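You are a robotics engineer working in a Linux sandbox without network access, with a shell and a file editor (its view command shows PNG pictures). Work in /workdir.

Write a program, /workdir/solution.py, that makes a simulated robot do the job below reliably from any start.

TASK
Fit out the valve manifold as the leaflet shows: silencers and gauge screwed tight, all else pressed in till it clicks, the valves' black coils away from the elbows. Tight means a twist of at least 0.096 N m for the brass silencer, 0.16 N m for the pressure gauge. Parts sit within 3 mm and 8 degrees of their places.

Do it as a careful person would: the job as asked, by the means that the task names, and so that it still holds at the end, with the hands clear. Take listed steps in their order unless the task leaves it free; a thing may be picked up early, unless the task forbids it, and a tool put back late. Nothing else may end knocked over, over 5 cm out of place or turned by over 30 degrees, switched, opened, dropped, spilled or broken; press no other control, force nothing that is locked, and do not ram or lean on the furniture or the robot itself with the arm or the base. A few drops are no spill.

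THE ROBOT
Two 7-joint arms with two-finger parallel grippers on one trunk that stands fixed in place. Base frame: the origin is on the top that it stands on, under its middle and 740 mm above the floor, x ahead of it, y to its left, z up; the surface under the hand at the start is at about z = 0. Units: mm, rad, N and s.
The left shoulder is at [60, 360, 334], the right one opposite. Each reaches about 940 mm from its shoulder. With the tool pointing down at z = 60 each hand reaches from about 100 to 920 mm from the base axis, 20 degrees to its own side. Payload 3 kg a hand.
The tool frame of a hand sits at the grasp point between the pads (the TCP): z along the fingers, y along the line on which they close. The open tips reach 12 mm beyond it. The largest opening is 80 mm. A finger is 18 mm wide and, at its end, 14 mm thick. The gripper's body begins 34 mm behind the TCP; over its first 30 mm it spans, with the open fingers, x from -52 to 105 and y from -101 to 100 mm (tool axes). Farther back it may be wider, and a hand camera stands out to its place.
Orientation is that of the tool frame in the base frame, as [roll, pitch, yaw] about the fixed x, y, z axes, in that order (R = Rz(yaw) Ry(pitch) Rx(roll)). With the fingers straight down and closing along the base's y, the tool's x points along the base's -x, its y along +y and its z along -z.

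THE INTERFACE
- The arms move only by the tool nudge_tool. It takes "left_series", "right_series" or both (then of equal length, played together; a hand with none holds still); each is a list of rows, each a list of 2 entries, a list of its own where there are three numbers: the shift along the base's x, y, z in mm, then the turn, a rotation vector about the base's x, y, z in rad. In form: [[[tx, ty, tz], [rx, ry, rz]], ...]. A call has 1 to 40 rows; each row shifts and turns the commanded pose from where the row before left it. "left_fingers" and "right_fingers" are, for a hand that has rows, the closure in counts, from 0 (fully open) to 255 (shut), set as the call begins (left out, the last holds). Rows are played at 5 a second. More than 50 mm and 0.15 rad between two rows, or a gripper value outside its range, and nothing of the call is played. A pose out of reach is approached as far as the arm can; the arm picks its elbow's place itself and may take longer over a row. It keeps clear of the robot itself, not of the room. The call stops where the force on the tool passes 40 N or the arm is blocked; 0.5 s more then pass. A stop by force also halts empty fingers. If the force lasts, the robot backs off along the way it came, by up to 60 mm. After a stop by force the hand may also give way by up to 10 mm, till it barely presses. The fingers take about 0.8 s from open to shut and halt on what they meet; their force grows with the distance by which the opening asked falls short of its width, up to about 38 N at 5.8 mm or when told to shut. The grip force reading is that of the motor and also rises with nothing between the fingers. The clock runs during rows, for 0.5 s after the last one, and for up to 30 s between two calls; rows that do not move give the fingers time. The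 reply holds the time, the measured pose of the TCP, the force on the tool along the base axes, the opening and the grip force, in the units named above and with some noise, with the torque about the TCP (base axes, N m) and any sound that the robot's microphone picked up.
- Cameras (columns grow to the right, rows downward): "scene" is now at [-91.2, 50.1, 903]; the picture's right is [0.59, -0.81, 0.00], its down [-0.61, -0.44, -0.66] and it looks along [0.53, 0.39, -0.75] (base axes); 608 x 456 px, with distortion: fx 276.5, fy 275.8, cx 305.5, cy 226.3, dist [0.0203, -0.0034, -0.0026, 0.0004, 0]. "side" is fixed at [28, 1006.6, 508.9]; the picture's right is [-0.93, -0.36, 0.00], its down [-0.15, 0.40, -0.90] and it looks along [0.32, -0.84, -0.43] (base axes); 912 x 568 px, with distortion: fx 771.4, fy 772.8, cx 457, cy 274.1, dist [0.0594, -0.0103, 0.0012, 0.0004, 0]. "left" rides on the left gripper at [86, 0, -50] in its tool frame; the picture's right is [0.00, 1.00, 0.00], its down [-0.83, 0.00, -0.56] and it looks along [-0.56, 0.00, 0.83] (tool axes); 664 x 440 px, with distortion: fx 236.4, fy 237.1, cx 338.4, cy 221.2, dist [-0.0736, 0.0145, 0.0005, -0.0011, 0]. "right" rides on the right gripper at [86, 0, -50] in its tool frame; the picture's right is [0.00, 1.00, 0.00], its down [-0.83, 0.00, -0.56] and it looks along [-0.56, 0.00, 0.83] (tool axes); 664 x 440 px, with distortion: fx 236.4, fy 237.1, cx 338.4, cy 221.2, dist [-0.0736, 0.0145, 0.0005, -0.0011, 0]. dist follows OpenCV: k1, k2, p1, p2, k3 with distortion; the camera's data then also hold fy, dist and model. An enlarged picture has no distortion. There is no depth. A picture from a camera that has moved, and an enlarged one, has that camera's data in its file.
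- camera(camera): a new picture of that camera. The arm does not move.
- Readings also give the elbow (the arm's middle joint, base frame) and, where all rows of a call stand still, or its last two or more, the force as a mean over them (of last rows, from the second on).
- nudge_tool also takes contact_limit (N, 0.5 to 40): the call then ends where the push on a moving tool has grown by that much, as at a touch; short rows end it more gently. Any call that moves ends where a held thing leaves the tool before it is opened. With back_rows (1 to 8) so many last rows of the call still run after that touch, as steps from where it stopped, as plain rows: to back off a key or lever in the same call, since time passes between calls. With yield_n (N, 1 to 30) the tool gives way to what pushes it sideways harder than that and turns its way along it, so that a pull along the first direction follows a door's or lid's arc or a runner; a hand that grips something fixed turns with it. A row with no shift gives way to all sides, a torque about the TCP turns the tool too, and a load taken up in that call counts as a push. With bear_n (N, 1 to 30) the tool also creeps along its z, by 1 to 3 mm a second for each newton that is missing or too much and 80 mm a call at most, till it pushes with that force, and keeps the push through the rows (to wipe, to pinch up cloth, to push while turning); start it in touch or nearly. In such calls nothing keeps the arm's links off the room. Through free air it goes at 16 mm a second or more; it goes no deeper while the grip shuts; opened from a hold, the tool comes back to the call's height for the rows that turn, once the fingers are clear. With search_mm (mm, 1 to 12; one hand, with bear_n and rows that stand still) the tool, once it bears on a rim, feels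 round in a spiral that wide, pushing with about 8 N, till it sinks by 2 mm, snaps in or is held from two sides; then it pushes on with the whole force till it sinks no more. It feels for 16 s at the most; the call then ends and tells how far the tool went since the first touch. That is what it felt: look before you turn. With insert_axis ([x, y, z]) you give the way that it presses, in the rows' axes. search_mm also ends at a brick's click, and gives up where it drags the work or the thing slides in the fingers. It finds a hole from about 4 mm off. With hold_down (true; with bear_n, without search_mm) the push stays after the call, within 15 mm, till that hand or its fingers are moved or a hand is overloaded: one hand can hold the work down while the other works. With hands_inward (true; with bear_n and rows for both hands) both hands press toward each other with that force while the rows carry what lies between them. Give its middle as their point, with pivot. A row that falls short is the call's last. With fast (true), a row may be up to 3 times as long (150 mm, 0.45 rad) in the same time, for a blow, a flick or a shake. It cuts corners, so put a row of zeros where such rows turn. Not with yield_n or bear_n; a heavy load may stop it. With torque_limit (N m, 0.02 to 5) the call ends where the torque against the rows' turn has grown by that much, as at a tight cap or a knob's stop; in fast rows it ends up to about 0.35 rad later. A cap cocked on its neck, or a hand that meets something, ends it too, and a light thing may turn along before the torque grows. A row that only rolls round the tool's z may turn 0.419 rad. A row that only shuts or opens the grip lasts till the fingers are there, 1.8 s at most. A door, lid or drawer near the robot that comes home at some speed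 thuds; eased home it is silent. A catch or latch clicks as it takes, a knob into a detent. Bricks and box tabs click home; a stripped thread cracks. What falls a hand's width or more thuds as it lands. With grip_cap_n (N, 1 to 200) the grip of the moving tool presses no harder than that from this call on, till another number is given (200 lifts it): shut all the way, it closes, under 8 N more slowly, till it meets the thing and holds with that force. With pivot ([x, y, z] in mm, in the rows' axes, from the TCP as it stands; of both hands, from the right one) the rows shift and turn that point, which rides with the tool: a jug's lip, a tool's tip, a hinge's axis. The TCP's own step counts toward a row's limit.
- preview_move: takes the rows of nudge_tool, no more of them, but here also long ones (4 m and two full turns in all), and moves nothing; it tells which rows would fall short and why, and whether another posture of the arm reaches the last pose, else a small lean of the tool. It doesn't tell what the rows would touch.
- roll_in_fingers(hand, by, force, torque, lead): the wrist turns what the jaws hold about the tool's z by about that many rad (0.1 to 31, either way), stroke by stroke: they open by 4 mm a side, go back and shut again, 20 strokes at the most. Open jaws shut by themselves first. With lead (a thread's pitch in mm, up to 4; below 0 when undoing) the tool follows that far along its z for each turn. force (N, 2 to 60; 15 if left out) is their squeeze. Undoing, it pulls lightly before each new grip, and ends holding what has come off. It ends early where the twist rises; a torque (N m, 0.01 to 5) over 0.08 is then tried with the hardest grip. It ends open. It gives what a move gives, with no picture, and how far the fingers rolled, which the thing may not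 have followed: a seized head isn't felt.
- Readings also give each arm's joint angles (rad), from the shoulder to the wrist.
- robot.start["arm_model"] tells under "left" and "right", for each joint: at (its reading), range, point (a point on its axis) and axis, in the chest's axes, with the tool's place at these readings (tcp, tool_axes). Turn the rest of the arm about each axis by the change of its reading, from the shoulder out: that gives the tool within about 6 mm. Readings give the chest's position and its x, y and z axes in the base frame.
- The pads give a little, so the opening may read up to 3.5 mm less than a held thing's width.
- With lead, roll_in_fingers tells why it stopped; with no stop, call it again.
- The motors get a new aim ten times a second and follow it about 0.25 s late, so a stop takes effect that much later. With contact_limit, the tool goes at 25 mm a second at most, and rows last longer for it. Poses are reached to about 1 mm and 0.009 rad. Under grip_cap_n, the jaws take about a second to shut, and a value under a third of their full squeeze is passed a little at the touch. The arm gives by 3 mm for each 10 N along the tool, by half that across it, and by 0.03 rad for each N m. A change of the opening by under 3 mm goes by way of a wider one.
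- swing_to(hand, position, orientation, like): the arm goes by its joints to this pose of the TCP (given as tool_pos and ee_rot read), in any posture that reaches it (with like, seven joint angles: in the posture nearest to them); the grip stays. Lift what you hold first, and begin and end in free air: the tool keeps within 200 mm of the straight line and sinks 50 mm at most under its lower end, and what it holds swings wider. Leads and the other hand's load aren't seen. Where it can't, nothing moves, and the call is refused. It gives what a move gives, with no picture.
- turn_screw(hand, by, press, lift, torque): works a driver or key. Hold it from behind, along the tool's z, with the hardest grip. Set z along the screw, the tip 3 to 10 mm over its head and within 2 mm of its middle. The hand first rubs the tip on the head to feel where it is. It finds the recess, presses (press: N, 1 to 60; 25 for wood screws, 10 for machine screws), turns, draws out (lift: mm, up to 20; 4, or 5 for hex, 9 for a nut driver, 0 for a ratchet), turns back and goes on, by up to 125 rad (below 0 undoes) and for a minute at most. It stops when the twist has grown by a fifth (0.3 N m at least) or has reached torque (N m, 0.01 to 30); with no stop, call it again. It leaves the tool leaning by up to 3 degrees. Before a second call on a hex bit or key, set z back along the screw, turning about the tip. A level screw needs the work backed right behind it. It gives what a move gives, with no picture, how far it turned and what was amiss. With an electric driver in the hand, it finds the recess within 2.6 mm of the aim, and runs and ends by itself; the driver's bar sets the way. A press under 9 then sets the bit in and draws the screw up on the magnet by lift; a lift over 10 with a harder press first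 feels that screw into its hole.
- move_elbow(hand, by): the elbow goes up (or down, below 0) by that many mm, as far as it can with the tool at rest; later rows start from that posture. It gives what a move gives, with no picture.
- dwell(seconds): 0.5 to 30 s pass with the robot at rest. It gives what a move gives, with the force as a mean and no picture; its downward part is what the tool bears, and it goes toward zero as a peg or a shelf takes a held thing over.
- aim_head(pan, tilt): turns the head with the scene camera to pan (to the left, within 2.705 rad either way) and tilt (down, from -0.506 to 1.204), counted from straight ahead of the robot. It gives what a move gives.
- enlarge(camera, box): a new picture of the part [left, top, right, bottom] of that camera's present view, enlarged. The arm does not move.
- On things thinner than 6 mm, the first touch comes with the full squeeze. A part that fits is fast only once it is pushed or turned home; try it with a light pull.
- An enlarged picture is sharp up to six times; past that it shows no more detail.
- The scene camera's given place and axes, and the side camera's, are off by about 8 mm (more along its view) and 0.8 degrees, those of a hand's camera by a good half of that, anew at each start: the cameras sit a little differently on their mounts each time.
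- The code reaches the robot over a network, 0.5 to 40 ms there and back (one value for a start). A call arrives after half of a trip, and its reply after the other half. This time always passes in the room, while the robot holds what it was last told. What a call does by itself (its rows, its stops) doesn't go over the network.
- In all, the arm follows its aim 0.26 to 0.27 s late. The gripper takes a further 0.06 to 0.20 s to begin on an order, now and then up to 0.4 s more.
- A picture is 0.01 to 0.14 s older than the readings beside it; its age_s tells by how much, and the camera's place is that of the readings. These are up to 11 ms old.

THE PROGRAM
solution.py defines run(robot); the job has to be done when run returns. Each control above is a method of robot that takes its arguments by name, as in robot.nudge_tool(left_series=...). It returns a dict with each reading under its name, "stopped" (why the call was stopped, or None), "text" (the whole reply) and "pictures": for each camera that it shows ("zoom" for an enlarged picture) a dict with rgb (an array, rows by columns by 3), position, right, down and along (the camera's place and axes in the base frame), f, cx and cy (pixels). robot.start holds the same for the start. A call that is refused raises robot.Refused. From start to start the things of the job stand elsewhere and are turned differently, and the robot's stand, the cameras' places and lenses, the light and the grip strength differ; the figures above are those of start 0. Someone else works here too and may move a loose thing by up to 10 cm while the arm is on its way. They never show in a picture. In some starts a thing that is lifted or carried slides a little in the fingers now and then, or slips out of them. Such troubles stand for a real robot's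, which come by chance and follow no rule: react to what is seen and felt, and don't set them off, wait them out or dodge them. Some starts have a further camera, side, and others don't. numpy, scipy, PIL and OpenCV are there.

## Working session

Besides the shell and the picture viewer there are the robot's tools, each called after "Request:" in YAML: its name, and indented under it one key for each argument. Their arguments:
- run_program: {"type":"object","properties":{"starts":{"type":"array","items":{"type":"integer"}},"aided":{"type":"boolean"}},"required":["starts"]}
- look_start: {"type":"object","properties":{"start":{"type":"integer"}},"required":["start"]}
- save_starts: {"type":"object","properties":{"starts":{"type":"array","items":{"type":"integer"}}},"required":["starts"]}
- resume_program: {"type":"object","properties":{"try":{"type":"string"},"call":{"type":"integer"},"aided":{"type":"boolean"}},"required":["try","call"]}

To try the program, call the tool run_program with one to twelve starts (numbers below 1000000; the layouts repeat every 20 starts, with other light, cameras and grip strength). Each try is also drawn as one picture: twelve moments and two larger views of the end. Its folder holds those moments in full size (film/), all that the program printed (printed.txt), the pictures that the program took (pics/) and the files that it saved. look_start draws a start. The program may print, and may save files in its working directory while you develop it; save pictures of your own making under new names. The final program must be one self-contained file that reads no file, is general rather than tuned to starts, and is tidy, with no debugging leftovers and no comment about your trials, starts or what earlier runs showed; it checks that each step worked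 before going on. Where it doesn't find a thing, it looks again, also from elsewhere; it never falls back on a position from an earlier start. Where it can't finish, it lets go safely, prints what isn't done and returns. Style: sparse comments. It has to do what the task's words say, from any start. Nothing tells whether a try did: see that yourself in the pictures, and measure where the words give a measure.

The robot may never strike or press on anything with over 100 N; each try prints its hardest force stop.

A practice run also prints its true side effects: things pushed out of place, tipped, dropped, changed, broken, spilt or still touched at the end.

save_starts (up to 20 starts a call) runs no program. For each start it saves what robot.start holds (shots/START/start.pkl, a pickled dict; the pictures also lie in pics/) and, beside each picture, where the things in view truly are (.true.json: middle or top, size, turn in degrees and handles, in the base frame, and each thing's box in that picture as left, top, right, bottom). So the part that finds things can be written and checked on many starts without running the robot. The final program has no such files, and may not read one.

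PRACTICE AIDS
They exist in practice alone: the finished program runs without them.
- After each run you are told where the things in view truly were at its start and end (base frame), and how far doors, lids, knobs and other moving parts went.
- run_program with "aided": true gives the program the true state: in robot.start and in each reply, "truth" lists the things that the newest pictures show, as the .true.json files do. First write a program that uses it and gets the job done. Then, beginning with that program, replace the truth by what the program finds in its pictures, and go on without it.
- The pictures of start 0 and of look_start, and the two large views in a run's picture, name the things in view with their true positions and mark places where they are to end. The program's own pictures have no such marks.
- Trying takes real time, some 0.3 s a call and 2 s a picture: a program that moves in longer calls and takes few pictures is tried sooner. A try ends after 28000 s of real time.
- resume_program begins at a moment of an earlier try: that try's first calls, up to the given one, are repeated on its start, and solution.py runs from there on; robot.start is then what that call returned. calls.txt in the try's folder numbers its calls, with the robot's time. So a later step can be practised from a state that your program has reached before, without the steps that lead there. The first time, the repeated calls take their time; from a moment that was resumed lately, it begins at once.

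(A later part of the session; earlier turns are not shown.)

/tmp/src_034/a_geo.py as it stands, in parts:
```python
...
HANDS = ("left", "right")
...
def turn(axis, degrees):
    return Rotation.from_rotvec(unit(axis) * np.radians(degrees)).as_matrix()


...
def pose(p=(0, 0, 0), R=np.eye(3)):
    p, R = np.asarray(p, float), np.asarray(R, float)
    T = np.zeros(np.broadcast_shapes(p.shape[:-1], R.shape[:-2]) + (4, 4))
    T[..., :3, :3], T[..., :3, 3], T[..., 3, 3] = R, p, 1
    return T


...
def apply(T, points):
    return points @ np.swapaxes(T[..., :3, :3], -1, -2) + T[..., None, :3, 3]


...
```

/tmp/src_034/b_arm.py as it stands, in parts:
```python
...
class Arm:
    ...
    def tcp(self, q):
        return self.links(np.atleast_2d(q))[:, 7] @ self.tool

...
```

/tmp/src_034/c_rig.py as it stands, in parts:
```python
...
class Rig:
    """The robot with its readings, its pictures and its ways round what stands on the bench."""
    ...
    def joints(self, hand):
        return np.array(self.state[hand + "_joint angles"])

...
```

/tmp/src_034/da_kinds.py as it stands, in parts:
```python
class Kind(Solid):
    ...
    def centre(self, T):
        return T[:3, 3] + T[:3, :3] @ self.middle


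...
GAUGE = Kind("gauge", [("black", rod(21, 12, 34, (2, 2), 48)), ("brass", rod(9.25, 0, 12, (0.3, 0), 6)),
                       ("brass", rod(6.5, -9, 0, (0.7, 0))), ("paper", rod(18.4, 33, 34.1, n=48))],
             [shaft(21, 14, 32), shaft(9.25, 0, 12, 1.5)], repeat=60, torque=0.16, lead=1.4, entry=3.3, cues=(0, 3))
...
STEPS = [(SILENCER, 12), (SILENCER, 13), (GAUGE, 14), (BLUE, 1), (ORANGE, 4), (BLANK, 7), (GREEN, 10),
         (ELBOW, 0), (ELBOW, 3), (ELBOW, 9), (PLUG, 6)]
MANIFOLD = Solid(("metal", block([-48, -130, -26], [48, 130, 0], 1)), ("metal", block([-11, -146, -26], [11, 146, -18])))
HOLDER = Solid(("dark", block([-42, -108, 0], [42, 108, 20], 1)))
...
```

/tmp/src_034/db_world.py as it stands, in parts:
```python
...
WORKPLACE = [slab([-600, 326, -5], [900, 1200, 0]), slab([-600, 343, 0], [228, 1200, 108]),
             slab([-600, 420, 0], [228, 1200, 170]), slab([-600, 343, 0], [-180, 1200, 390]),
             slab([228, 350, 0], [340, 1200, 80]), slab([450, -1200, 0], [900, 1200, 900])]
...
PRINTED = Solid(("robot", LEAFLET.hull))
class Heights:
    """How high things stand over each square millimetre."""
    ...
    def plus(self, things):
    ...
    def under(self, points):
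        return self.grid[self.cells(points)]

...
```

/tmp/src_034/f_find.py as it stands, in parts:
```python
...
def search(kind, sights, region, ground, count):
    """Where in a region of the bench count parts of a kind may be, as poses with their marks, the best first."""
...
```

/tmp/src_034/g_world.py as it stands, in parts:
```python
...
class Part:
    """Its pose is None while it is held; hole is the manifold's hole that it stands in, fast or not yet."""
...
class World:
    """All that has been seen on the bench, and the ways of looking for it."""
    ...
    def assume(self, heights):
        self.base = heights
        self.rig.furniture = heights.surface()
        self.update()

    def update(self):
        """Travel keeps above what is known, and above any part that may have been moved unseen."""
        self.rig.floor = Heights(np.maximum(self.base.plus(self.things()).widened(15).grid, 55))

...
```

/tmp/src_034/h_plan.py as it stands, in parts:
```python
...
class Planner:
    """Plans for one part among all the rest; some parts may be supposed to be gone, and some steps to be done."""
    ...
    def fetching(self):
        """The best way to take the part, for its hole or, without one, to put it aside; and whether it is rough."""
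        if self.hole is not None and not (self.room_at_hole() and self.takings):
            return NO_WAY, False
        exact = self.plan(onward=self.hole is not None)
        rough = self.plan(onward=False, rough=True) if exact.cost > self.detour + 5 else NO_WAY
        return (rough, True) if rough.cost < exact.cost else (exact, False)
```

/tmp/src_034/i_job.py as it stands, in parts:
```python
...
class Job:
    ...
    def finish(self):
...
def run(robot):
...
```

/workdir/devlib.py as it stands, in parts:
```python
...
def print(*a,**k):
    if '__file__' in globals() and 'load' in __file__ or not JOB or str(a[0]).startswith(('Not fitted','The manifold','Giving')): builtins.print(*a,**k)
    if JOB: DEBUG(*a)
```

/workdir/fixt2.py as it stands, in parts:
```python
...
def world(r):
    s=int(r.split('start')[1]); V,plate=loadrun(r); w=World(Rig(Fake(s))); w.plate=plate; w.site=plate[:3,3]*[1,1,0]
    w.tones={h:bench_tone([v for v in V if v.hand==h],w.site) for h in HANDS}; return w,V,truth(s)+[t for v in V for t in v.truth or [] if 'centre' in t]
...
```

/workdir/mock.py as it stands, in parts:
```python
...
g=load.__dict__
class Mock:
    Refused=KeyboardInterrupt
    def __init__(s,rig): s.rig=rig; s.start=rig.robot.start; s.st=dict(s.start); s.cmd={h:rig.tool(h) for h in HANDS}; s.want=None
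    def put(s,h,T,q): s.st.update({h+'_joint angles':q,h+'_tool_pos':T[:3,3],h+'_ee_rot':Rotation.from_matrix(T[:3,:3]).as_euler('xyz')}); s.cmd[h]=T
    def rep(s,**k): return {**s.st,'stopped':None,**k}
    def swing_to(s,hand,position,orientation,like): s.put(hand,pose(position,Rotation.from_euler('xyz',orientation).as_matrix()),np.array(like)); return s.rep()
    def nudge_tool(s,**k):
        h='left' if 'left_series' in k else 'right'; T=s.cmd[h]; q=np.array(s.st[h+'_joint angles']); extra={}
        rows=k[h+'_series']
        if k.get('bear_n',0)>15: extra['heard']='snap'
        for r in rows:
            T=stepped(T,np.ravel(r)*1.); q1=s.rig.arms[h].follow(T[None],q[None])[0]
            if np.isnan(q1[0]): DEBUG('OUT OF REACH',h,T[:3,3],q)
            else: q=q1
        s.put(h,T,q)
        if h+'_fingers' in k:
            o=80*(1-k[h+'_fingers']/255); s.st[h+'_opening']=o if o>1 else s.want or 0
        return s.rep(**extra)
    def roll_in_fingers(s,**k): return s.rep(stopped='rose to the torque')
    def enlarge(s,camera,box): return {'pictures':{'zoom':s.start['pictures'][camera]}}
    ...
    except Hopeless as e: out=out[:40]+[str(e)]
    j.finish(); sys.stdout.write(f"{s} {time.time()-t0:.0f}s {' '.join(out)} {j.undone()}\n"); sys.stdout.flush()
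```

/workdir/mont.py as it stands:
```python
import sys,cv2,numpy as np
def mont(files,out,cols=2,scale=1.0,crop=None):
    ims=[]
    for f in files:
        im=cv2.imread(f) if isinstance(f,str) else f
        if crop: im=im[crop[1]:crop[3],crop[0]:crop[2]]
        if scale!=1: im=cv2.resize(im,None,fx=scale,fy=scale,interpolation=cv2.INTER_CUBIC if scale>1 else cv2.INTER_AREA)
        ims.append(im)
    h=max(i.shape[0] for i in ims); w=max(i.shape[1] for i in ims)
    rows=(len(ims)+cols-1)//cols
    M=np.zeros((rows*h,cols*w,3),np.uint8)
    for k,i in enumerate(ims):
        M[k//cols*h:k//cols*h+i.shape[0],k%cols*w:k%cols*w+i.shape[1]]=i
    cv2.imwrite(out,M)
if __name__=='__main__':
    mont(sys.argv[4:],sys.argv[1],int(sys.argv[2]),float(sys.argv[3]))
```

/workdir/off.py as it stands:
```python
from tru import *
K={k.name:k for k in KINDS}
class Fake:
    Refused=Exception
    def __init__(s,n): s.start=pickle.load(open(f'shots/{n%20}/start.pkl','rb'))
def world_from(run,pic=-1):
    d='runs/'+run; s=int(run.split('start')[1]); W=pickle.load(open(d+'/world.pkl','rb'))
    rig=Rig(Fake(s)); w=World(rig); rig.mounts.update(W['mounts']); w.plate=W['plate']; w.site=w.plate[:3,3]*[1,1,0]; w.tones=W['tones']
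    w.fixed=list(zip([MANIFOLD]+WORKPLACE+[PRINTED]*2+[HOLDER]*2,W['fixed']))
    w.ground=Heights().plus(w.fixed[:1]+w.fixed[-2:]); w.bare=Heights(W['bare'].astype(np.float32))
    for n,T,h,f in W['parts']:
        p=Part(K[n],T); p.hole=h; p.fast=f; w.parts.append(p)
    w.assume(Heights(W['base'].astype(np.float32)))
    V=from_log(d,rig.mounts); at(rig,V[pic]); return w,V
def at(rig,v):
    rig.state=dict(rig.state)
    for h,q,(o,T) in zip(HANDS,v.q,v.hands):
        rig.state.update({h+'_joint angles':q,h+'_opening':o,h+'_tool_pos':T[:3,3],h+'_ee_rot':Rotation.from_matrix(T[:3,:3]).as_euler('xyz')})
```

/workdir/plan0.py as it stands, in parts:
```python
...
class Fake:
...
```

```bash
cd /workdir; cat src/d0_things.py; cat src/f_find.py
```

```text
# ---------------------------------------------------------------- the things of the job

PLATE_HEIGHT = 26.0
STATIONS = (63, 27, -9, -45)
HOLES = np.array([[x, y, 0] for y in STATIONS for x in (-34, -1, 29)]
                 + [[-26, 109, 0], [26, 109, 0], [0, -103, 0]], float)
BORES = np.array([4.2, 4.7, 3.2] * 4 + [5.1, 5.1, 6.7])
CHAMFER = [1.0, 1.2]


WAYS = np.array([direction(137.5 * i, np.degrees(np.arccos(1 - (i + 0.5) / 80))) for i in range(160)])

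# Ranges of hue, of chroma and of lightness against the bench.
COLOURS = {"bench": (118, 170, 0.135, 0.34, -9, 9), "blue": (100, 140, 0.38, 9, -9, 9),
           "green": (185, 240, 0.3, 9, -9, 9), "brass": (276, 302, 0.3, 9, -9, 9),
           "orange": (299, 338, 0.5, 9, -9, 9), "red": (343, 376, 0.5, 9, -9, 9),
           "black": (0, 440, -1, 0.16, -9, -0.35), "dark": (0, 440, -1, 0.11, -9, -0.05),
           "grey": (0, 440, -1, 0.125, -1.1, 0.75), "metal": (0, 440, -1, 0.125, -1.1, 9),
           "cream": (0, 440, -1, 0.125, -0.7, 9), "paper": (0, 440, -1, 0.15, -0.5, 9),
           "robot": (0, 440, -1, 9, -9, 9)}
TINT = {name: number for number, name in enumerate(COLOURS)}
VIVID = [TINT[name] for name in ("green", "brass", "orange", "red")]


def ring(radius, z, n=24):
    angles = np.arange(n) * 2 * np.pi / n
    return np.c_[radius * np.cos(angles), radius * np.sin(angles), np.full(n, float(z))]


def rod(radius, low, high, bevels=(0, 0), n=24):
    return np.unique(np.vstack([ring(radius - bevels[0], low, n), ring(radius, low + bevels[0], n),
                                ring(radius, high - bevels[1], n), ring(radius - bevels[1], high, n)]), axis=0)


def block(low, high, bevel=0.0):
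    return np.unique([corner for axis in np.eye(3) for corner in itertools.product(
        *zip(low + bevel * (1 - axis), high - bevel * (1 - axis)))], axis=0)


class Solid:
    """Convex pieces, each of one colour, in the thing's own frame."""

    def __init__(self, *pieces):
        self.tints = np.array([TINT[colour] for colour, _ in pieces])
        self.corners = [corners for _, corners in pieces]
        self.planes = [np.unique(ConvexHull(c).equations.round(5), axis=0) for c in self.corners]
        self.hull = np.vstack(self.corners)
        self.low, self.high = self.hull.min(0), self.hull.max(0)
        self.middle, self.radius = (self.low + self.high) / 2, np.linalg.norm(self.high - self.low) / 2

    def depths(self, eyes, rays):
        """How many ray lengths ahead each piece is met."""
        met = []
        for planes in self.planes:
            slope = rays @ planes[:, :3].T + 1e-12
            t = -(eyes @ planes[:, :3].T + planes[:, 3]) / slope
            enter, leave = np.where(slope < 0, t, -np.inf).max(-1), np.where(slope > 0, t, np.inf).min(-1)
            met.append(np.where((enter < leave) & (leave > 0), enter, np.inf))
        return np.array(met)

    def looks(self):
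        """Seen from each of the WAYS: points on it and just round it, their colours, which lie round it, their area."""
        cell, count = self.radius / 22, 240
        grid = np.stack(np.meshgrid(*[np.arange(-28, 29) * cell] * 2), -1)
        looks = []
        for way in WAYS:
            across = unit(np.cross(way, [0.6, 0.8, 0.01]))
            eyes = self.middle + grid @ [across, np.cross(way, across)] + way * self.radius
            met = self.depths(eyes, -way)
            away, nearest = ndimage.distance_transform_edt(np.isinf(met.min(0)), return_indices=True)
            met = met[:, nearest[0], nearest[1]]
            chosen = np.argwhere(away < np.where(np.isin(self.tints[met.argmin(0)], VIVID), 4.5, 2.3))
            i, j = chosen[np.linspace(0, len(chosen) - 1, count).astype(int)].T
            met = met[:, i, j]
            looks.append((eyes[i, j] - met.min(0)[:, None] * way, self.tints[met.argmin(0)], away[i, j] > 0,
                          len(chosen) * cell ** 2 / count))
        points, colours, outside, areas = (np.array(column) for column in zip(*looks))
        counts = np.bincount(colours.ravel())
        rarity = np.clip(np.sqrt(counts.max() / counts[colours]), 1, 3)
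        # Shadows look black and much looks like metal.
        trust = np.select([colours == TINT["metal"], colours == TINT["black"]], [0.7, rarity * rarity / 3], rarity)
        return points, colours, outside, areas[:, None] * trust


def sample(image, pixels):
    flat = pixels.reshape(len(pixels), -1, 2).astype(np.float32)
    values = cv2.remap(image, flat, None, cv2.INTER_LINEAR, borderMode=cv2.BORDER_REPLICATE)
    return values.reshape(pixels.shape[:-1] + image.shape[2:])


def depths(solid, T, view, pixels):
    camera = inverse(T) @ view.pose
    return solid.depths(camera[:3, 3], view.rays(pixels, camera))


def outline(solid, T, view, spacing):
    """Points on the visible rims of a solid, their outward normals in the picture, and their pieces."""
    points, normals, pieces = [], [], []
    for k, corners in enumerate(solid.corners):
        pixels = view.project(apply(T, corners))
        hull = cv2.convexHull(pixels.astype(np.float32), returnPoints=False)[:, 0]
        hull = np.r_[hull, hull[0]]
        edges = np.diff(pixels[hull], axis=0)
        way = np.r_[0, np.cumsum(np.linalg.norm(edges, axis=1))]
        at = np.arange(spacing / 2, min(way[-1], 1500 * spacing), spacing)
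        points.append(np.transpose([np.interp(at, way, c) for c in corners[hull].T]))
        normals.append(unit(edges[np.searchsorted(way, at) - 1])[:, ::-1] * [1, -1])
        pieces.append(np.full(len(at), k))
    points, normals, pieces = np.vstack(points), np.vstack(normals), np.concatenate(pieces)
    pixels = view.project(apply(T, points))
    both = np.array([pixels - normals, pixels + 1.5 * normals])
    inner, outer = np.moveaxis(depths(solid, T, view, both), 1, 0)
    near = inner[pieces, np.arange(len(pieces))]
    alike = np.isfinite(outer.min(0)) & (solid.tints[outer.argmin(0)] == solid.tints[pieces])
    shown = view.shows(pixels, 4) & np.isfinite(near) & (near <= inner.min(0) + 0.05) & ~alike
    return points[shown], normals[shown], pieces[shown]


def find_edges(view, pixels, normals, reach):
    """Where, along each normal and within about reach pixels, the colour changes, and how surely."""
    steps = np.arange(-2 * reach - 2, 2 * reach + 2.1, 0.5)
    profile = np.log(sample(smoothed(view), pixels[:, None] + steps[:, None] * normals[:, None]) + 14)
    light = profile.mean(2, keepdims=True)
    change = np.linalg.norm(np.gradient(profile - 0.72 * light, axis=1), axis=2) * 2
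    merit = change * np.exp(-0.5 * (steps / reach) ** 2)
    peak = (change >= np.roll(change, 1, 1)) & (change > np.roll(change, -1, 1))
    k = np.clip((merit * peak).argmax(1), 1, len(steps) - 2)
    a, b, c = (change[np.arange(len(k)), k + i] for i in (-1, 0, 1))
    offsets = steps[k] + np.clip(0.25 * (a - c) / np.minimum(a - 2 * b + c, -1e-6), -0.5, 0.5)
    return offsets, np.clip((b - 0.008) / 0.03, 0, 1) * (np.abs(offsets) < 2 * reach)


# ---------------------------------------------------------------- finding things by their colours

SURE = 1.05


def tones(view):
    """Red against green, blue against green, and lightness, at half the picture's size."""
    red, green, blue = np.log(smoothed(view)[::2, ::2] + 6).transpose(2, 0, 1)
    return np.dstack([red - green, blue - green, (red + green + blue) / 3])


def bench_tone(views, site):
    """The commonest tone of the bench round the manifold."""
    spots = np.mgrid[-120:230:5, -390:310:5, :1].reshape(3, -1).T
    spots = site + spots[(np.abs(spots[:, :2] - [15, 0]) > [85, 165]).any(1) & (np.abs(spots[:, 0] - 165) > 55)]
    pixels = [view.project(spots) for view in views]
    every = np.vstack([tones(view)[tuple(p[view.shows(p, 2), ::-1].T.astype(int) // 2)]
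                       for view, p in zip(views, pixels)])
    return np.median(every[np.linalg.norm((every - np.median(every, 0))[:, :2], axis=1) < 0.09], 0)


@functools.lru_cache(maxsize=None)
def hand_solid(opening):
    return Solid(*[("robot", block(*box)) for box in np.vstack([fingers(opening), PALM[:1]])])


class Sight:
    """How well each pixel fits each colour, and what the known things in a picture already account for."""

    def __init__(self, view, bench, known):
        self.view = view
        a, b, light = (tones(view) - bench + [-0.17, 0.12, 0.1]).astype(np.float32).transpose(2, 0, 1)
        measures = (np.degrees(np.arctan2(b, a)) - 40) % 360 + 40, np.hypot(a, b), light
        self.fits = np.ones((len(COLOURS),) + a.shape, np.float32)
        for fit, ranges in zip(self.fits, COLOURS.values()):
            for value, low, high, soft in zip(measures, ranges[::2], ranges[1::2], (8, 0.05, 0.4)):
                fit *= np.clip(np.minimum(value - low, high - value) / soft + 0.5, 0, 1)
        deep = np.clip((-1.1 - light) / 0.3, 0, 1) * (measures[1] < 0.33)
        self.fits[TINT["black"]] = np.maximum(self.fits[TINT["black"]], deep)
        self.fits[TINT["bench"]] *= 1 - 0.6 * deep
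        # What is small and stands out from a holder or from the manifold is no part of it.
        window = np.ones((int(11 * min(view.scale(view.on_plane(view.size / 2, 20)), 6)) | 1,) * 2)
        light = cv2.blur(light, (3, 3))
        for colour, way in (("dark", cv2.MORPH_TOPHAT), ("metal", cv2.MORPH_BLACKHAT)):
            self.fits[TINT[colour]] *= np.clip(2 - cv2.morphologyEx(light, way, window) / 0.25, 0, 1)
        self.depth, self.explained = np.full(a.shape, np.inf, np.float32), self.fits[0].copy()
        self.behind, self.fits = np.zeros(a.shape, np.uint8), (self.fits * 255 + 0.5).astype(np.uint8)
        self.depth[[0, -1]] = self.depth[:, [0, -1]] = 0
        for solid, T in [(hand_solid(round(opening)), T) for opening, T in view.hands] + list(known):
            self.add(solid, T)

    def cells(self, pixels):
        return tuple(np.clip(pixels[..., k] / 2 + 0.5, 0, self.depth.shape[1 - k] - 1).astype(int) for k in (1, 0))

    def add(self, solid, T):
        rows, columns = self.cells(self.view.project(apply(T, solid.hull)))
        i, j = np.mgrid[rows.min():rows.max() + 1, columns.min():columns.max() + 1]
        met = depths(solid, T, self.view, np.dstack([j, i]) * 2)
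        front = met.min(0) < self.depth[i, j]
        i, j, met = i[front], j[front], met[:, front]
        self.depth[i, j], self.behind[i, j] = met.min(0), solid.tints[met.argmin(0)]
        self.explained[i, j] = self.fits[self.behind[i, j], i, j] / 255

    def evidence(self, colours, cells=(Ellipsis,)):
        fit = self.fits[(colours,) + cells] / np.float32(255)
        return fit - np.maximum(self.explained[cells], 0.5 - 0.5 * fit)


def agreement(solid, poses, sights):
    """For each pose, the area that speaks for it less the area against it; and its area in view."""
    points, colours, outside, areas = solid.looks
    total, shown = np.zeros((2, len(poses)))
    for sight, rows in itertools.product(sights, batches(np.arange(len(poses)), 400)):
        camera = inverse(poses[rows]) @ sight.view.pose
        way = ((camera[:, :3, 3] - solid.middle) @ WAYS.T).argmax(1)
        local = (points[way] - camera[:, None, :3, 3]) @ camera[:, :3, :3]
        cells = sight.cells(local[..., :2] * (sight.view.f / np.maximum(local[..., 2:], 1)) + sight.view.centre)
        seen = (local[..., 2] > 1) & (local[..., 2] < sight.depth[cells] + 2)
        value = sight.evidence(colours[way], cells)
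        value = np.where(outside[way], -np.maximum(value, 0), value)
        total[rows] += (value * seen * areas[way]).sum(1)
        shown[rows] += ((seen & ~outside[way]) * areas[way]).sum(1)
    return total, shown


def showing(sights, point, radius):
    return [s for s in sights if s.view.shows(s.view.project(point), -radius * s.view.scale(point))]


def unrest(kind, poses, ground):
    """From 0 to 1, how far a part would float above or sink into the ground."""
    points = apply(poses, kind.skin)
    above, below = (points[..., 2] - heights.under(points) for heights in ground.bounds)
    misses = np.maximum(above.min(-1), -below.min(-1))
    body = kind.skin[:, 2] > -0.1
    in_hole = (poses[..., 2, 2] > 0.97) & (ground.under(poses[..., :3, 3]) > 15)
    seated = np.maximum(above[..., body].min(-1), -below[..., body].min(-1))
    return np.clip((np.where(in_hole, np.minimum(misses, seated), misses) - 1.5) / 6, 0, 1)


def climb(solid, poses, sights, spread, ground=None, rounds=12, tries=20):
    """Each pose wanders towards more agreement, by steps that shrink from spread (3 mm, 3 degrees)."""
    middle = pose(solid.middle)
    poses, rows = poses @ middle, np.arange(len(poses))
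    for size in np.geomspace(1, 0.15, rounds):
        steps = RNG.normal(0, size, (len(poses), tries, 6)) * np.r_[spread[:3], np.radians(spread[3:])]
        steps *= RNG.random(steps.shape) < 0.6
        steps[:, 0] = 0
        turns = Rotation.from_rotvec(steps[..., 3:].reshape(-1, 3)).as_matrix().reshape(-1, tries, 3, 3)
        tried = pose(poses[:, None, :3, 3] + steps[..., :3], turns @ poses[:, None, :3, :3])
        flat = tried.reshape(-1, 4, 4) @ inverse(middle)
        scores, shown = agreement(solid, flat, sights)
        if ground:
            scores -= 0.2 * shown * unrest(solid, flat, ground)
        scores = scores.reshape(-1, tries)
        poses = tried[rows, scores.argmax(1)]
    order = np.argsort(-scores.max(1))
    return poses[order] @ inverse(middle)


def resting_poses(kind, piece, spot, floor):
    """Ways in which a part may stand or lie with one piece about a spot, and the group that each belongs to."""
    rolls = (0, 90, 180, 270) if kind.repeat == 360 else (0,)
    stances = [turn(Y, tilt) for tilt in (0, 180)] + [turn(Y, t) @ turn(Z, r) for t in (60, 90) for r in rolls]
    shifts = np.array([[x, y, 0] for x in (-1, 0, 1) for y in (-1, 0, 1)]) * kind.radius / 4.5
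    anchor, poses, groups = kind.corners[piece].mean(0), [], []
    for k, stance in enumerate(stances):
        lowest = ((kind.hull - anchor) @ stance.T)[:, 2].min()
        for z in {0, floor, max(floor - kind.stem, 0) * (k == 0)}:
            for yaw in range(0, 360 if k > 1 or kind.repeat == 360 else 1, 20):
                R = turn(Z, yaw) @ stance
                poses.append(pose(np.r_[spot[:2], z - lowest] - R @ anchor + shifts, R))
                groups += [4 * k + yaw // 90] * len(shifts)
    return np.concatenate(poses), np.array(groups)


def likely_spots(kind, piece, sights, region):
    """Places on the bench where the pictures agree on a patch of a piece's colour, each with a merit."""
    grid = np.stack(np.mgrid[region[0, 0]:region[1, 0]:4, region[0, 1]:region[1, 1]:4, 8:59:10], -1).astype(np.float32)
    main = kind.tints[piece]
    others = set(kind.tints) - {main, TINT["metal"]}
    width = np.sort(np.ptp(kind.corners[piece], axis=0))[:2].mean()
    sums, counts = np.zeros(grid.shape[:3]), np.full(grid.shape[:3], 0.7)
    for sight in sights:
        view = sight.view
        size = view.scale(view.on_plane(view.size / 2, 15)) / 2
        patch = np.maximum(sight.evidence(main), 0)
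        patch = cv2.GaussianBlur(patch, (0, 0), size * width / 4) - cv2.blur(patch, (int(size * kind.radius * 2),) * 2)
        if others:
            trim = cv2.blur(np.max([sight.evidence(colour) for colour in others], 0), (2, 2))
            patch *= np.maximum(cv2.dilate(trim, np.ones((int(size * kind.radius * 2),) * 2)), 0.4)
        cells = sight.cells(view.project(grid))
        seen = (grid - view.pose[:3, 3]) @ view.pose[:3, 2] < sight.depth[cells]
        sums += patch[cells] * seen
        counts += seen
    merit = sums / counts
    peaks = np.argwhere((merit == ndimage.maximum_filter(merit, (7, 7, 11))) & (merit > 0.04))
    return [(merit[tuple(p)], piece, grid[tuple(p)]) for p in peaks]


def refine(solid, T, sights, reaches=(2, 1.2, 0.7, 0.5), stiffness=(0.3,) * 6, axes=np.eye(3)):
    """Fits a solid's rims to the edges in the pictures; also gives the share of the rims that found one.

    Stiffness holds it to the given pose, for each mm along and each degree about the axes.
    """
    prior = T
    hold = np.array(stiffness) * np.repeat([1, 180 / np.pi], 3)
    hold = hold[:, None] * np.kron(np.eye(2), axes.T)
    for reach in reaches:
        rows, misses, weights = [np.zeros((0, 6))], [[]], [[]]
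        for sight in sights:
            view = sight.view
            scale = view.scale(apply(T, solid.middle[None])[0])
            points, normals, _ = outline(solid, T, view, max(scale * solid.radius / 25, 2.5))
            points = apply(T, points)
            pixels = view.project(points)
            depth = (points - view.pose[:3, 3]) @ view.pose[:3, 2]
            free = np.all([depth < sight.depth[sight.cells(pixels + k * normals)] + 4 for k in (-2, 3)], 0)
            if free.sum() < 3:
                continue
            points, normals, pixels = points[free], normals[free], pixels[free]
            offsets, sure = find_edges(view, pixels, normals, max(reach * scale, 1.2))
            slopes = np.transpose([((view.project(points + e * 0.01) - pixels) * normals).sum(1) for e in (X, Y, Z)])
            slopes *= 100 / scale
            rows.append(np.c_[slopes, np.cross(points - T[:3, 3], slopes)])
            misses.append(offsets / scale)
            weights.append(sure * min(scale / 3, 1.5))
        rows, misses, weights = np.vstack(rows), np.concatenate(misses), np.concatenate(weights)
        step = np.zeros(6)
        for _ in range(6):
            w = weights / (1 + ((misses - rows @ step) / (0.4 * reach)) ** 2)
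            step = np.linalg.solve(rows.T * w @ rows + hold.T @ hold,
                                   rows.T * w @ misses + hold.T @ hold @ difference(T, prior))
        T = stepped(T, step)
    found = (weights > 0.15) & (np.abs(misses - rows @ step) < 0.6)
    return T, found.sum() / (len(found) + 10)


def quality(solid, T, sights):
    total, shown = agreement(solid, T[None], sights)
    return total[0] / (shown[0] + 0.2 * solid.radius ** 2)


def unlike(kind, A, B):
    axes = 0 if kind.repeat == 360 else 2
    return np.abs(A[:3, axes:3] - B[:3, axes:3]).max() > 0.35 or np.linalg.norm(A[:3, 3] - B[:3, 3]) > 6


def mark(kind, T, sights, ground=None, **options):
    """A pose after fitting, and its mark: about 1.4 for the real thing."""
    T, edges = refine(kind, T, sights, **options)
    return T, quality(kind, T, sights) + edges - (0.4 * unrest(kind, T, ground) if ground else 0)


def distinct(kind, poses):
    kept = []
    for T in poses:
        if all(unlike(kind, T, U) for U in kept):
            kept.append(T)
    return kept


def examine(kind, piece, spot, sights, ground, effort):
    """The best pose, with its mark, for a part that has one piece at about a spot."""
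    poses, groups = resting_poses(kind, piece, spot, ground.under(spot + ring(8, 0, 6)).max())
    scores, shown = agreement(kind, poses, sights)
    order = np.argsort(-scores + 0.1 * shown * unrest(kind, poses, ground))
    firsts = order[np.sort(np.unique(groups[order], return_index=True)[1])]
    firsts = firsts[(np.arange(len(firsts)) < 3 * effort) | (groups[firsts] < 4)]
    poses = climb(kind, poses[firsts], sights, (4, 4, 0, 0, 0, 12), ground, rounds=8, tries=14)
    if quality(kind, poses[0], sights) < 0.08:
        return poses[0], 0
    upright = [T for T in poses if T[2, 2] > 0.99][:2]
    freed = climb(kind, poses[:2 * effort], sights, (2, 2, 2, 8, 8, 6), ground, rounds=10, tries=16)
    poses = distinct(kind, upright) + distinct(kind, freed)[:effort]
    fitted = sorted((mark(kind, T, sights, ground, reaches=(2, 1.2)) for T in poses), key=lambda f: -f[1])
    return max((mark(kind, T, sights, ground, reaches=(1.2, 0.7, 0.5)) for T, _ in fitted[:2]), key=lambda f: f[1])


def polish(kind, T, sights, ground):
    """Tries the poses that look much the same, and those close by."""
    body = pose(kind.corners[0].mean(0))
    best = mark(kind, T, sights, ground)
    for a, b in itertools.product((0, 90, 180, 270), (0, 180)):
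        twin = T @ body @ pose(R=turn(X, a) @ turn(Z, b)) @ inverse(body)
        if unlike(kind, T, twin) and quality(kind, twin, sights) > quality(kind, T, sights) - 0.3:
            best = max(best, mark(kind, twin, sights, ground), key=lambda f: f[1])
    for _ in range(4 if best[0][2, 2] > 0.998 else 16):
        near = stepped(best[0] @ body, RNG.normal(0, [1, 1, 1.5, 0.12, 0.12, 0.08])) @ inverse(body)
        best = max(best, mark(kind, near, sights, ground), key=lambda f: f[1])
    return best


def fit_held(kind, expected, sights, tool):
    """The pose of a part between the fingers, with its mark; it may have slid or swung in them."""
    axes, spins = tool[:3, :3], {1: [0], 60: [0, 20, 40], 360: [0, 8, -8]}
    guesses = [expected @ pose(R=turn(Z, yaw)) for yaw in spins[kind.repeat]]
    firm = max((mark(kind, T, sights, stiffness=(0.7, 1.5, 0.7, 1, 1, 0.7), axes=axes) for T in guesses),
               key=lambda f: f[1])
    swung = np.array([tool @ pose(R=turn(Y, angle)) @ inverse(tool) @ firm[0] for angle in (0, 0, 15, -15, 40, -40)])
    loose = distinct(kind, [firm[0], *climb(kind, swung, sights, (3, 3, 3, 4, 4, 4))])[:4]
    loose = max((mark(kind, T, sights, stiffness=(0.2, 0.5, 0.2, 0.3, 0.1, 0.3), axes=axes) for T in loose),
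                key=lambda f: f[1])
    DEBUG("   held", firm[1], loose[1], local(expected, firm[0], axes), local(expected, loose[0], axes))  # DEV
    return loose if loose[1] > firm[1] + 0.06 else firm


def search(kind, sights, region, ground, count):
    """Where in a region of the bench count parts of a kind may be, as poses with their marks, the best first."""
    spots = [spot for piece in kind.cues for spot in likely_spots(kind, piece, sights, region)]
    found = []
    for _, piece, spot in sorted(spots, key=lambda spot: -spot[0])[:8 + 6 * count]:
        sure = [T for T, merit in found if merit > SURE]
        if len(sure) < count and all(np.linalg.norm(kind.centre(T) - spot) > kind.radius for T in sure):
            found.append(examine(kind, piece, spot, showing(sights, spot, kind.radius / 2), ground, 3))
    kept = []
    for T, merit in sorted(found, key=lambda f: -f[1]):
        if all(np.linalg.norm(kind.centre(T) - kind.centre(U)) > max(kind.radius / 2, 14) for U, _ in kept):
            kept.append((T, merit))
    return kept


def find_fixture(solid, sights, region):
    """The pose of a large thing that stands flat on the bench, about square to the robot."""
    poses = pose(np.mgrid[region[0, 0]:region[1, 0]:25, region[0, 1]:region[1, 1]:35, :1].reshape(3, -1).T)
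    poses = poses[np.argsort(-agreement(solid, poses, sights)[0])[:4]]
    T = climb(solid, poses, sights, (12, 12, 0, 0, 0, 5), rounds=16)[0]
    return refine(solid, T, sights, (8, 4, 2, 1), (0.1, 0.1, 30, 30, 30, 0.1))[0]


def clutter(sights, region):
    """The heights of all else that stands on the bench, and where the bench has been seen to be bare."""
    (left, near), (right, far) = region[:, :2].astype(int) // 2 * 2
    grid = np.stack(np.mgrid[left:right:2, near:far:2, 5:62:7], -1).astype(np.float32)
    plain, odd = np.zeros((2,) + grid.shape[:3])
    for sight in sights:
        cells = sight.cells(sight.view.project(grid))
        seen = (grid - sight.view.pose[:3, 3]) @ sight.view.pose[:3, 2] < sight.depth[cells]
        seen &= sight.behind[cells] != TINT["robot"]
        seen &= sight.evidence(TINT["black"], cells) < 0.3
        plain += seen * (sight.explained[cells] > 0.3)
        odd += seen * (sight.explained[cells] <= 0.3)
    filled = ndimage.binary_opening(odd > 5 * plain, np.ones((3, 3, 1)))
    levels = np.cumprod(filled, axis=2).sum(2)
    maps = Heights(), Heights()
    for heights, values in zip(maps, (np.where(levels > 1, 7 * levels + 3, 0), plain[..., 0] > 0)):
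        i, j = heights.cells(np.array([left, near]))
        heights.grid[i:i + right - left, j:j + far - near] = np.kron(values, np.ones((2, 2)))
    return maps
```

```bash
cd /workdir; cat plan0.py | head -30; cat > z1.py <<'EOF'
from off import *
import sys,re,time
RUNS={}
for d in sorted(glob.glob('runs/0[23][0-9]_start*')):
    import os
    if os.path.exists(d+'/world.pkl') and d[5:8]>='027' and d[5:8]!='033': RUNS[int(d.split('start')[1])%20]=d[5:]
def bare_world(run):
    d='runs/'+run; s=int(run.split('start')[1]); W=pickle.load(open(d+'/world.pkl','rb'))
    rig=Rig(Fake(s)); w=World(rig); rig.mounts.update(W['mounts']); w.plate=W['plate']; w.site=w.plate[:3,3]*[1,1,0]; w.tones=W['tones']
    w.fixed=list(zip([MANIFOLD]+WORKPLACE+[PRINTED]*2+[HOLDER]*2,W['fixed']))
    w.ground=Heights().plus(w.fixed[:1]+w.fixed[-2:]); w.bare=Heights(W['bare'].astype(np.float32))
    w.assume(Heights(W['base'].astype(np.float32))); w.known=w.base
    rig.state=dict(rig.state)
    for h in HANDS: rig.state[h+'_joint angles']=Rig.PARKED[h]; rig.state[h+'_opening']=20
    picks=[]; 
    for l in open(d+'/debug.txt'):
        m=re.search(r'\] pick ([a-z ]+) \[(.*?)\]',l)
        if m: picks.append((K[m[1]],np.array(m[2].split(),float)))
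    return w,picks
def landing(w,kind,c,rng,sigma=25):
    for _ in range(200):
        R=turn(Z,rng.uniform(0,360))@turn(Y,90 if kind is not GAUGE else 57)@turn(Z,rng.choice([90,270]))
        p=c[:2]+rng.normal(0,sigma,2); T=pose(np.r_[p,0]-R@kind.middle,R); T[2,3]-=apply(T,kind.hull)[:,2].min()
        if w.base.under(apply(T,kind.surface)).max()<1 and p[1]<w.site[1]+320 and min(np.linalg.norm(p-a.shoulder[:2]) for a in w.rig.arms.values())>100: return T
if __name__=='__main__':
  out=[]
  for lay in range(int(sys.argv[1]),20,2):
    if lay not in RUNS: continue
    w,picks=bare_world(RUNS[lay]); rng=np.random.default_rng(lay); n=bad=0; t0=time.time()
    for kind,c in picks[:14]:
        T=landing(w,kind,c,rng)
        if T is None: continue
        p=Part(kind,T); w.parts=[p]; w.update()
        done=list(itertools.takewhile(lambda s:s[0] is not kind,STEPS))
        v,r=Planner(w,p,done=done).fetching(); n+=1
        if not v.hand: bad+=1; out.append((lay,kind.name,T)); print('  NO',lay,kind.name,(kind.centre(T)-w.site).round(),kind.centre(T).round(),flush=True)
    print(lay,RUNS[lay],n,bad,round(time.time()-t0),flush=True)
  pickle.dump(out,open(f'/tmp/nopick{sys.argv[1]}.pkl','wb'))
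EOF
cp -r src /tmp/src_mc; cat load.py | head -20; (OMP_NUM_THREADS=1 timeout 1500 python z1.py 0 > /tmp/z0.txt 2>&1 &) ; (OMP_NUM_THREADS=1 timeout 1500 python z1.py 1 > /tmp/z1.txt 2>&1 &) ; sleep 120; cat /tmp/z0.txt /tmp/z1.txt
```

```text
from tru import *
class Fake:
    Refused=Exception
    def __init__(s,n): s.start=pickle.load(open(f'shots/{n%20}/start.pkl','rb'))
def world_of(s):
    rig=Rig(Fake(s)); w=World(rig); m,w.plate=pickle.load(open(f'runs/018_start{s}/cal.pkl','rb')); w.site=w.plate[:3,3]*[1,1,0]
    K={k.name:k for k in KINDS}; w.parts=[Part(K[n],T) for n,T in pickle.load(open(f'near{s}.pkl','rb'))]
    fx=pickle.load(open(f'found{s}.pkl','rb'))[1]
    w.fixed=[(MANIFOLD,w.plate)]+[(x,pose(w.site)) for x in WORKPLACE]+list(zip([PRINTED]*2+[HOLDER]*2,fx))
    C,B=pickle.load(open(f'clut{s}.pkl','rb')); w.bare=Heights(B)
    w.assume(Heights(np.maximum(Heights().plus(w.fixed+[(UNSURVEYED[0],pose(w.site))]).grid,C)))
    return w
if __name__=='__main__':
  for s in map(int,sys.argv[1:]):
    w=world_of(s); print('==',s,end=' ')
    for kind,hole in STEPS:
        t0=time.time(); plans=[]
        for p in w.loose(kind):
            P=Planner(w,p,hole); plans.append((*P.fetching(),P))
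        v,rough,P=min(plans,key=lambda x:x[0].cost); o=f"{kind.name[:3]} {v.cost:.1f}"
        if v.hand:
            o+=f"{v.hand[0]} w{v.grip.width:.0f}+{v.opening-v.grip.width:.0f} t{tilt_of(v.path[-1]):.0f}"
            if rough: o+=f" ROUGH {P.putting(v.hand,v.grip,P.part.pose[2,:3]).cost:.1f}"
            else:
              a=P.seating(v.hand,v.grip); b=P.passing(v.hand,v.grip) if a.cost>6 else NO_WAY
              if min(a.cost,b.cost)>11: o+=f" PUT {P.putting(v.hand,v.grip,top_side(kind,v.grip)).cost:.1f}"
              elif b.cost<a.cost: o+=f" PASS w{b.grip.width:.0f} z{v.grip.pose[2,3]:.0f}/{b.grip.pose[2,3]:.0f} m{P.meeting(v.hand,v.grip,b.grip)[0].cost:.1f}"
        elif not P.room_at_hole(): o+=" HOLE"
        print(o+f" ({time.time()-t0:.0f}s)",end='; ',flush=True)
        P.part.pose=w.seat(hole); P.part.hole=hole; w.update()
import os; os.environ.setdefault('OMP_NUM_THREADS','1'); os.environ.setdefault('OPENBLAS_NUM_THREADS','1')
import glob,json,cv2,pickle,sys,time
for f in sorted(glob.glob('/workdir/src/*.py')):
    exec(compile(open(f).read(),f,'exec'))
np.set_printoptions(precision=2,suppress=True,linewidth=200)
exec(open('/workdir/devlib.py').read())
from mont import mont
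MOUNTS={h:CAMERA for h in HANDS}
def from_pics(d,hands,mounts=MOUNTS):
    out=[]
    for f,h in zip(sorted(glob.glob(d+'/pics/*_zoom.png')),hands):
        p=json.load(open(f[:-3]+'json')); p['rgb']=cv2.imread(f)[...,::-1].copy()
        v=View(p,h,None,80,mounts); v.tool=pose(p['position'],Rotation.from_matrix(np.array([p['right'],p['down'],p['along']]).T).as_matrix())@inverse(CAMERA); out.append(v)
    return out
def from_log(d,mounts=MOUNTS):
    out=[]
    for e in pickle.load(open(d+'/log.pkl','rb')):
        v=View.__new__(View); v.__dict__.update(e); v.rgb=cv2.imdecode(e['rgb'],1); v.mounts=mounts; v.__dict__.setdefault('hands',[(e.get('opening'),e['tool'])]); out.append(v)
    return out
def bgr(v): return v.rgb[...,::-1].copy()
0 028_start40 14 0 13
2 030_start42 13 0 10
  NO 4 blanking module [195. 311.   9.] [445. 461.   9.]
4 028_start44 14 1 13
6 028_start46 13 0 12
8 034_start68 14 0 10
  NO 10 orange valve [-62. 180.   9.] [188. 330.   9.]
10 034_start70 12 1 48
12 034_start92 13 0 7
1 030_start61 14 0 17
3 028_start43 13 0 8
  NO 5 elbow [-85.  83.   7.] [165. 233.   7.]
5 028_start45 13 1 41
7 028_start47 13 0 9
  NO 9 green valve [275. 255.   9.] [575. 455.   9.]
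9 029_start49 12 1 9
11 034_start51 14 0 6
  NO 13 elbow [ 289. -258.    7.] [ 539. -108.    7.]
13 029_start53 12 1 9
```

```bash
cd /workdir; cat /tmp/z0.txt /tmp/z1.txt | grep -v "^[0-9] \|^1[0-3] "; cat >> mock.py <<'EOF'
EOF
python - <<'EOF'
s=open('/workdir/mock.py').read()
s=s.replace("    def swing_to(s,hand,position,orientation,like): s.put(","""    def swing_to(s,hand,position,orientation,like):
        if len(s.rig.loads[hand]):
            a,b=s.rig.joints(hand),np.array(like); CARRY.append(s.rig.arms[hand].tcp(np.linspace(a,b,int(np.abs(a-b).max()/0.05)+2))[:,:3,3])
        s.put(""").replace("class Mock:","CARRY=[]\nclass Mock:")
s=s.replace("    j.finish(); sys.stdout.write(","    P=np.vstack(CARRY)-w.site; pickle.dump(CARRY,open(f'/tmp/carry{s}.pkl','wb')); out.append(f'CARRY n{len(CARRY)}/{len(P)} far{(P[:,0]>190).sum()} edge{(P[:,1]>280).sum()} high{(P[:,2]>230).sum()} near{(P[:,0]+w.site[0]<160).sum()} right{(P[:,1]<-400).sum()}'); CARRY.clear()\n    j.finish(); sys.stdout.write(")
open('/workdir/mock.py','w').write(s)
EOF
(timeout 900 python mock.py 28 22 > /tmp/m0.txt 2>&1 &) ; (timeout 900 python mock.py 37 29 > /tmp/m1.txt 2>&1 &) ; sleep 5; cat src/a_geo.py | head -150
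```

```text
  NO 4 blanking module [195. 311.   9.] [445. 461.   9.]
  NO 10 orange valve [-62. 180.   9.] [188. 330.   9.]
  NO 14 blanking module [212. 317.   9.] [512. 466.   9.]
14 029_start54 13 1 10
  NO 5 elbow [-85.  83.   7.] [165. 233.   7.]
  NO 9 green valve [275. 255.   9.] [575. 455.   9.]
  NO 13 elbow [ 289. -258.    7.] [ 539. -108.    7.]
"""Fits out the valve manifold in the leaflet's order.

The hand cameras are calibrated on the manifold's holes and the parts are found by fitting solid
models to the pictures. A part that lies is set upright by passing it from hand to hand.
"""
import collections
import contextlib
import functools
import itertools
import warnings

import cv2
import numpy as np
from scipy import ndimage
from scipy.optimize import least_squares
from scipy.sparse.csgraph import dijkstra
from scipy.spatial import ConvexHull, cKDTree
from scipy.spatial.transform import Rotation

HANDS = ("left", "right")
OTHER = {"left": "right", "right": "left"}
X, Y, Z = np.eye(3)
RNG = np.random.default_rng(1)
warnings.filterwarnings("ignore", "Gimbal lock")


class Trouble(Exception):
    """A step did not work; the caller may try again."""


class Refusal(Trouble):
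    """The robot did not carry out a call."""


class Hopeless(Exception):
    """The job cannot be finished."""


# ---------------------------------------------------------------- geometry

def unit(v):
    v = np.asarray(v, float)
    return v / np.maximum(np.linalg.norm(v, axis=-1, keepdims=True), 1e-12)


def turn(axis, degrees):
    return Rotation.from_rotvec(unit(axis) * np.radians(degrees)).as_matrix()


def rotvec(R):
    return Rotation.from_matrix(R).as_rotvec()


def pose(p=(0, 0, 0), R=np.eye(3)):
    p, R = np.asarray(p, float), np.asarray(R, float)
    T = np.zeros(np.broadcast_shapes(p.shape[:-1], R.shape[:-2]) + (4, 4))
    T[..., :3, :3], T[..., :3, 3], T[..., 3, 3] = R, p, 1
    return T


def inverse(T):
    R = np.swapaxes(T[..., :3, :3], -1, -2)
    return pose(-(R @ T[..., :3, 3:])[..., 0], R)


def apply(T, points):
    return points @ np.swapaxes(T[..., :3, :3], -1, -2) + T[..., None, :3, 3]


def shifted(T, by):
    return pose(T[..., :3, 3] + by, T[..., :3, :3])


def stepped(T, step):
    """T shifted by step[:3] and turned about its own origin by step[3:], both in base axes."""
    return pose(T[:3, 3] + step[..., :3], Rotation.from_rotvec(step[..., 3:]).as_matrix() @ T[:3, :3])


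def difference(A, B):
    return np.r_[B[:3, 3] - A[:3, 3], rotvec(B[:3, :3] @ A[:3, :3].T)]


def gap(A, B):
    """Distance in mm and angle in degrees between two poses."""
    d = difference(A, B)
    return np.linalg.norm(d[:3]), np.degrees(np.linalg.norm(d[3:]))


def pointing_down(yaw):
    return turn(Z, yaw) @ np.diag([-1.0, 1, -1])


def direction(azimuth, tilt):
    return turn(Z, azimuth) @ turn(Y, tilt) @ Z


def angle_about(axis, a, b):
    return np.arctan2(np.cross(a, b) @ axis, (a * b).sum(-1) - (a @ axis) * (b @ axis))


def two_turns(u, v, a, b):
    """The angles about u and, before that, about v, square to it, that take each a to b; with their rows."""
    square = (a * a).sum(1) - (b @ u) ** 2 - (a @ v) ** 2
    k = np.flatnonzero(square > 0)
    side = np.r_[np.sqrt(square[k]), -np.sqrt(square[k])]
    k = np.r_[k, k]
    between = np.c_[b[k] @ u, a[k] @ v, side] @ [u, v, np.cross(u, v)]
    return k, angle_about(u, between, b[k]), angle_about(v, a[k], between)


def distances(a, b):
    """Between all points of a (..., n, 3) and of b (..., m, 3)."""
    squares = (a * a).sum(-1)[..., None] + (b * b).sum(-1)[..., None, :] - 2 * a @ np.swapaxes(b, -1, -2)
    return np.sqrt(np.maximum(squares, 0))


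def batches(items, size):
    return np.array_split(items, len(items) // size + 1)


def box_distance(points, boxes):
    """Least signed distance of points (..., n, 3) to axis-parallel boxes (m, 2, 3)."""
    least = np.full(points.shape[:-2], np.inf)
    if points.shape[-2] == 0:
        return least
    for low, high in np.asarray(boxes, points.dtype):
        d = np.maximum(low - points, points - high)
        out = np.maximum(d, 0)
        deepest = np.maximum(np.maximum(d[..., 0], d[..., 1]), d[..., 2])
        d = np.sqrt(np.einsum("...k,...k", out, out)) + np.minimum(deepest, 0)
        least = np.minimum(least, d.min(-1))
    return least


def box_skin(boxes, spacing):
    skins = []
    for low, high in np.asarray(boxes, float):
        axes = [np.linspace(a, b, int(np.ceil((b - a) / spacing)) + 1) for a, b in zip(low, high)]
        grid = np.stack(np.meshgrid(*axes), -1).reshape(-1, 3)
        skins.append(grid[((grid == low) | (grid == high)).any(1)])
    return np.vstack(skins)
```

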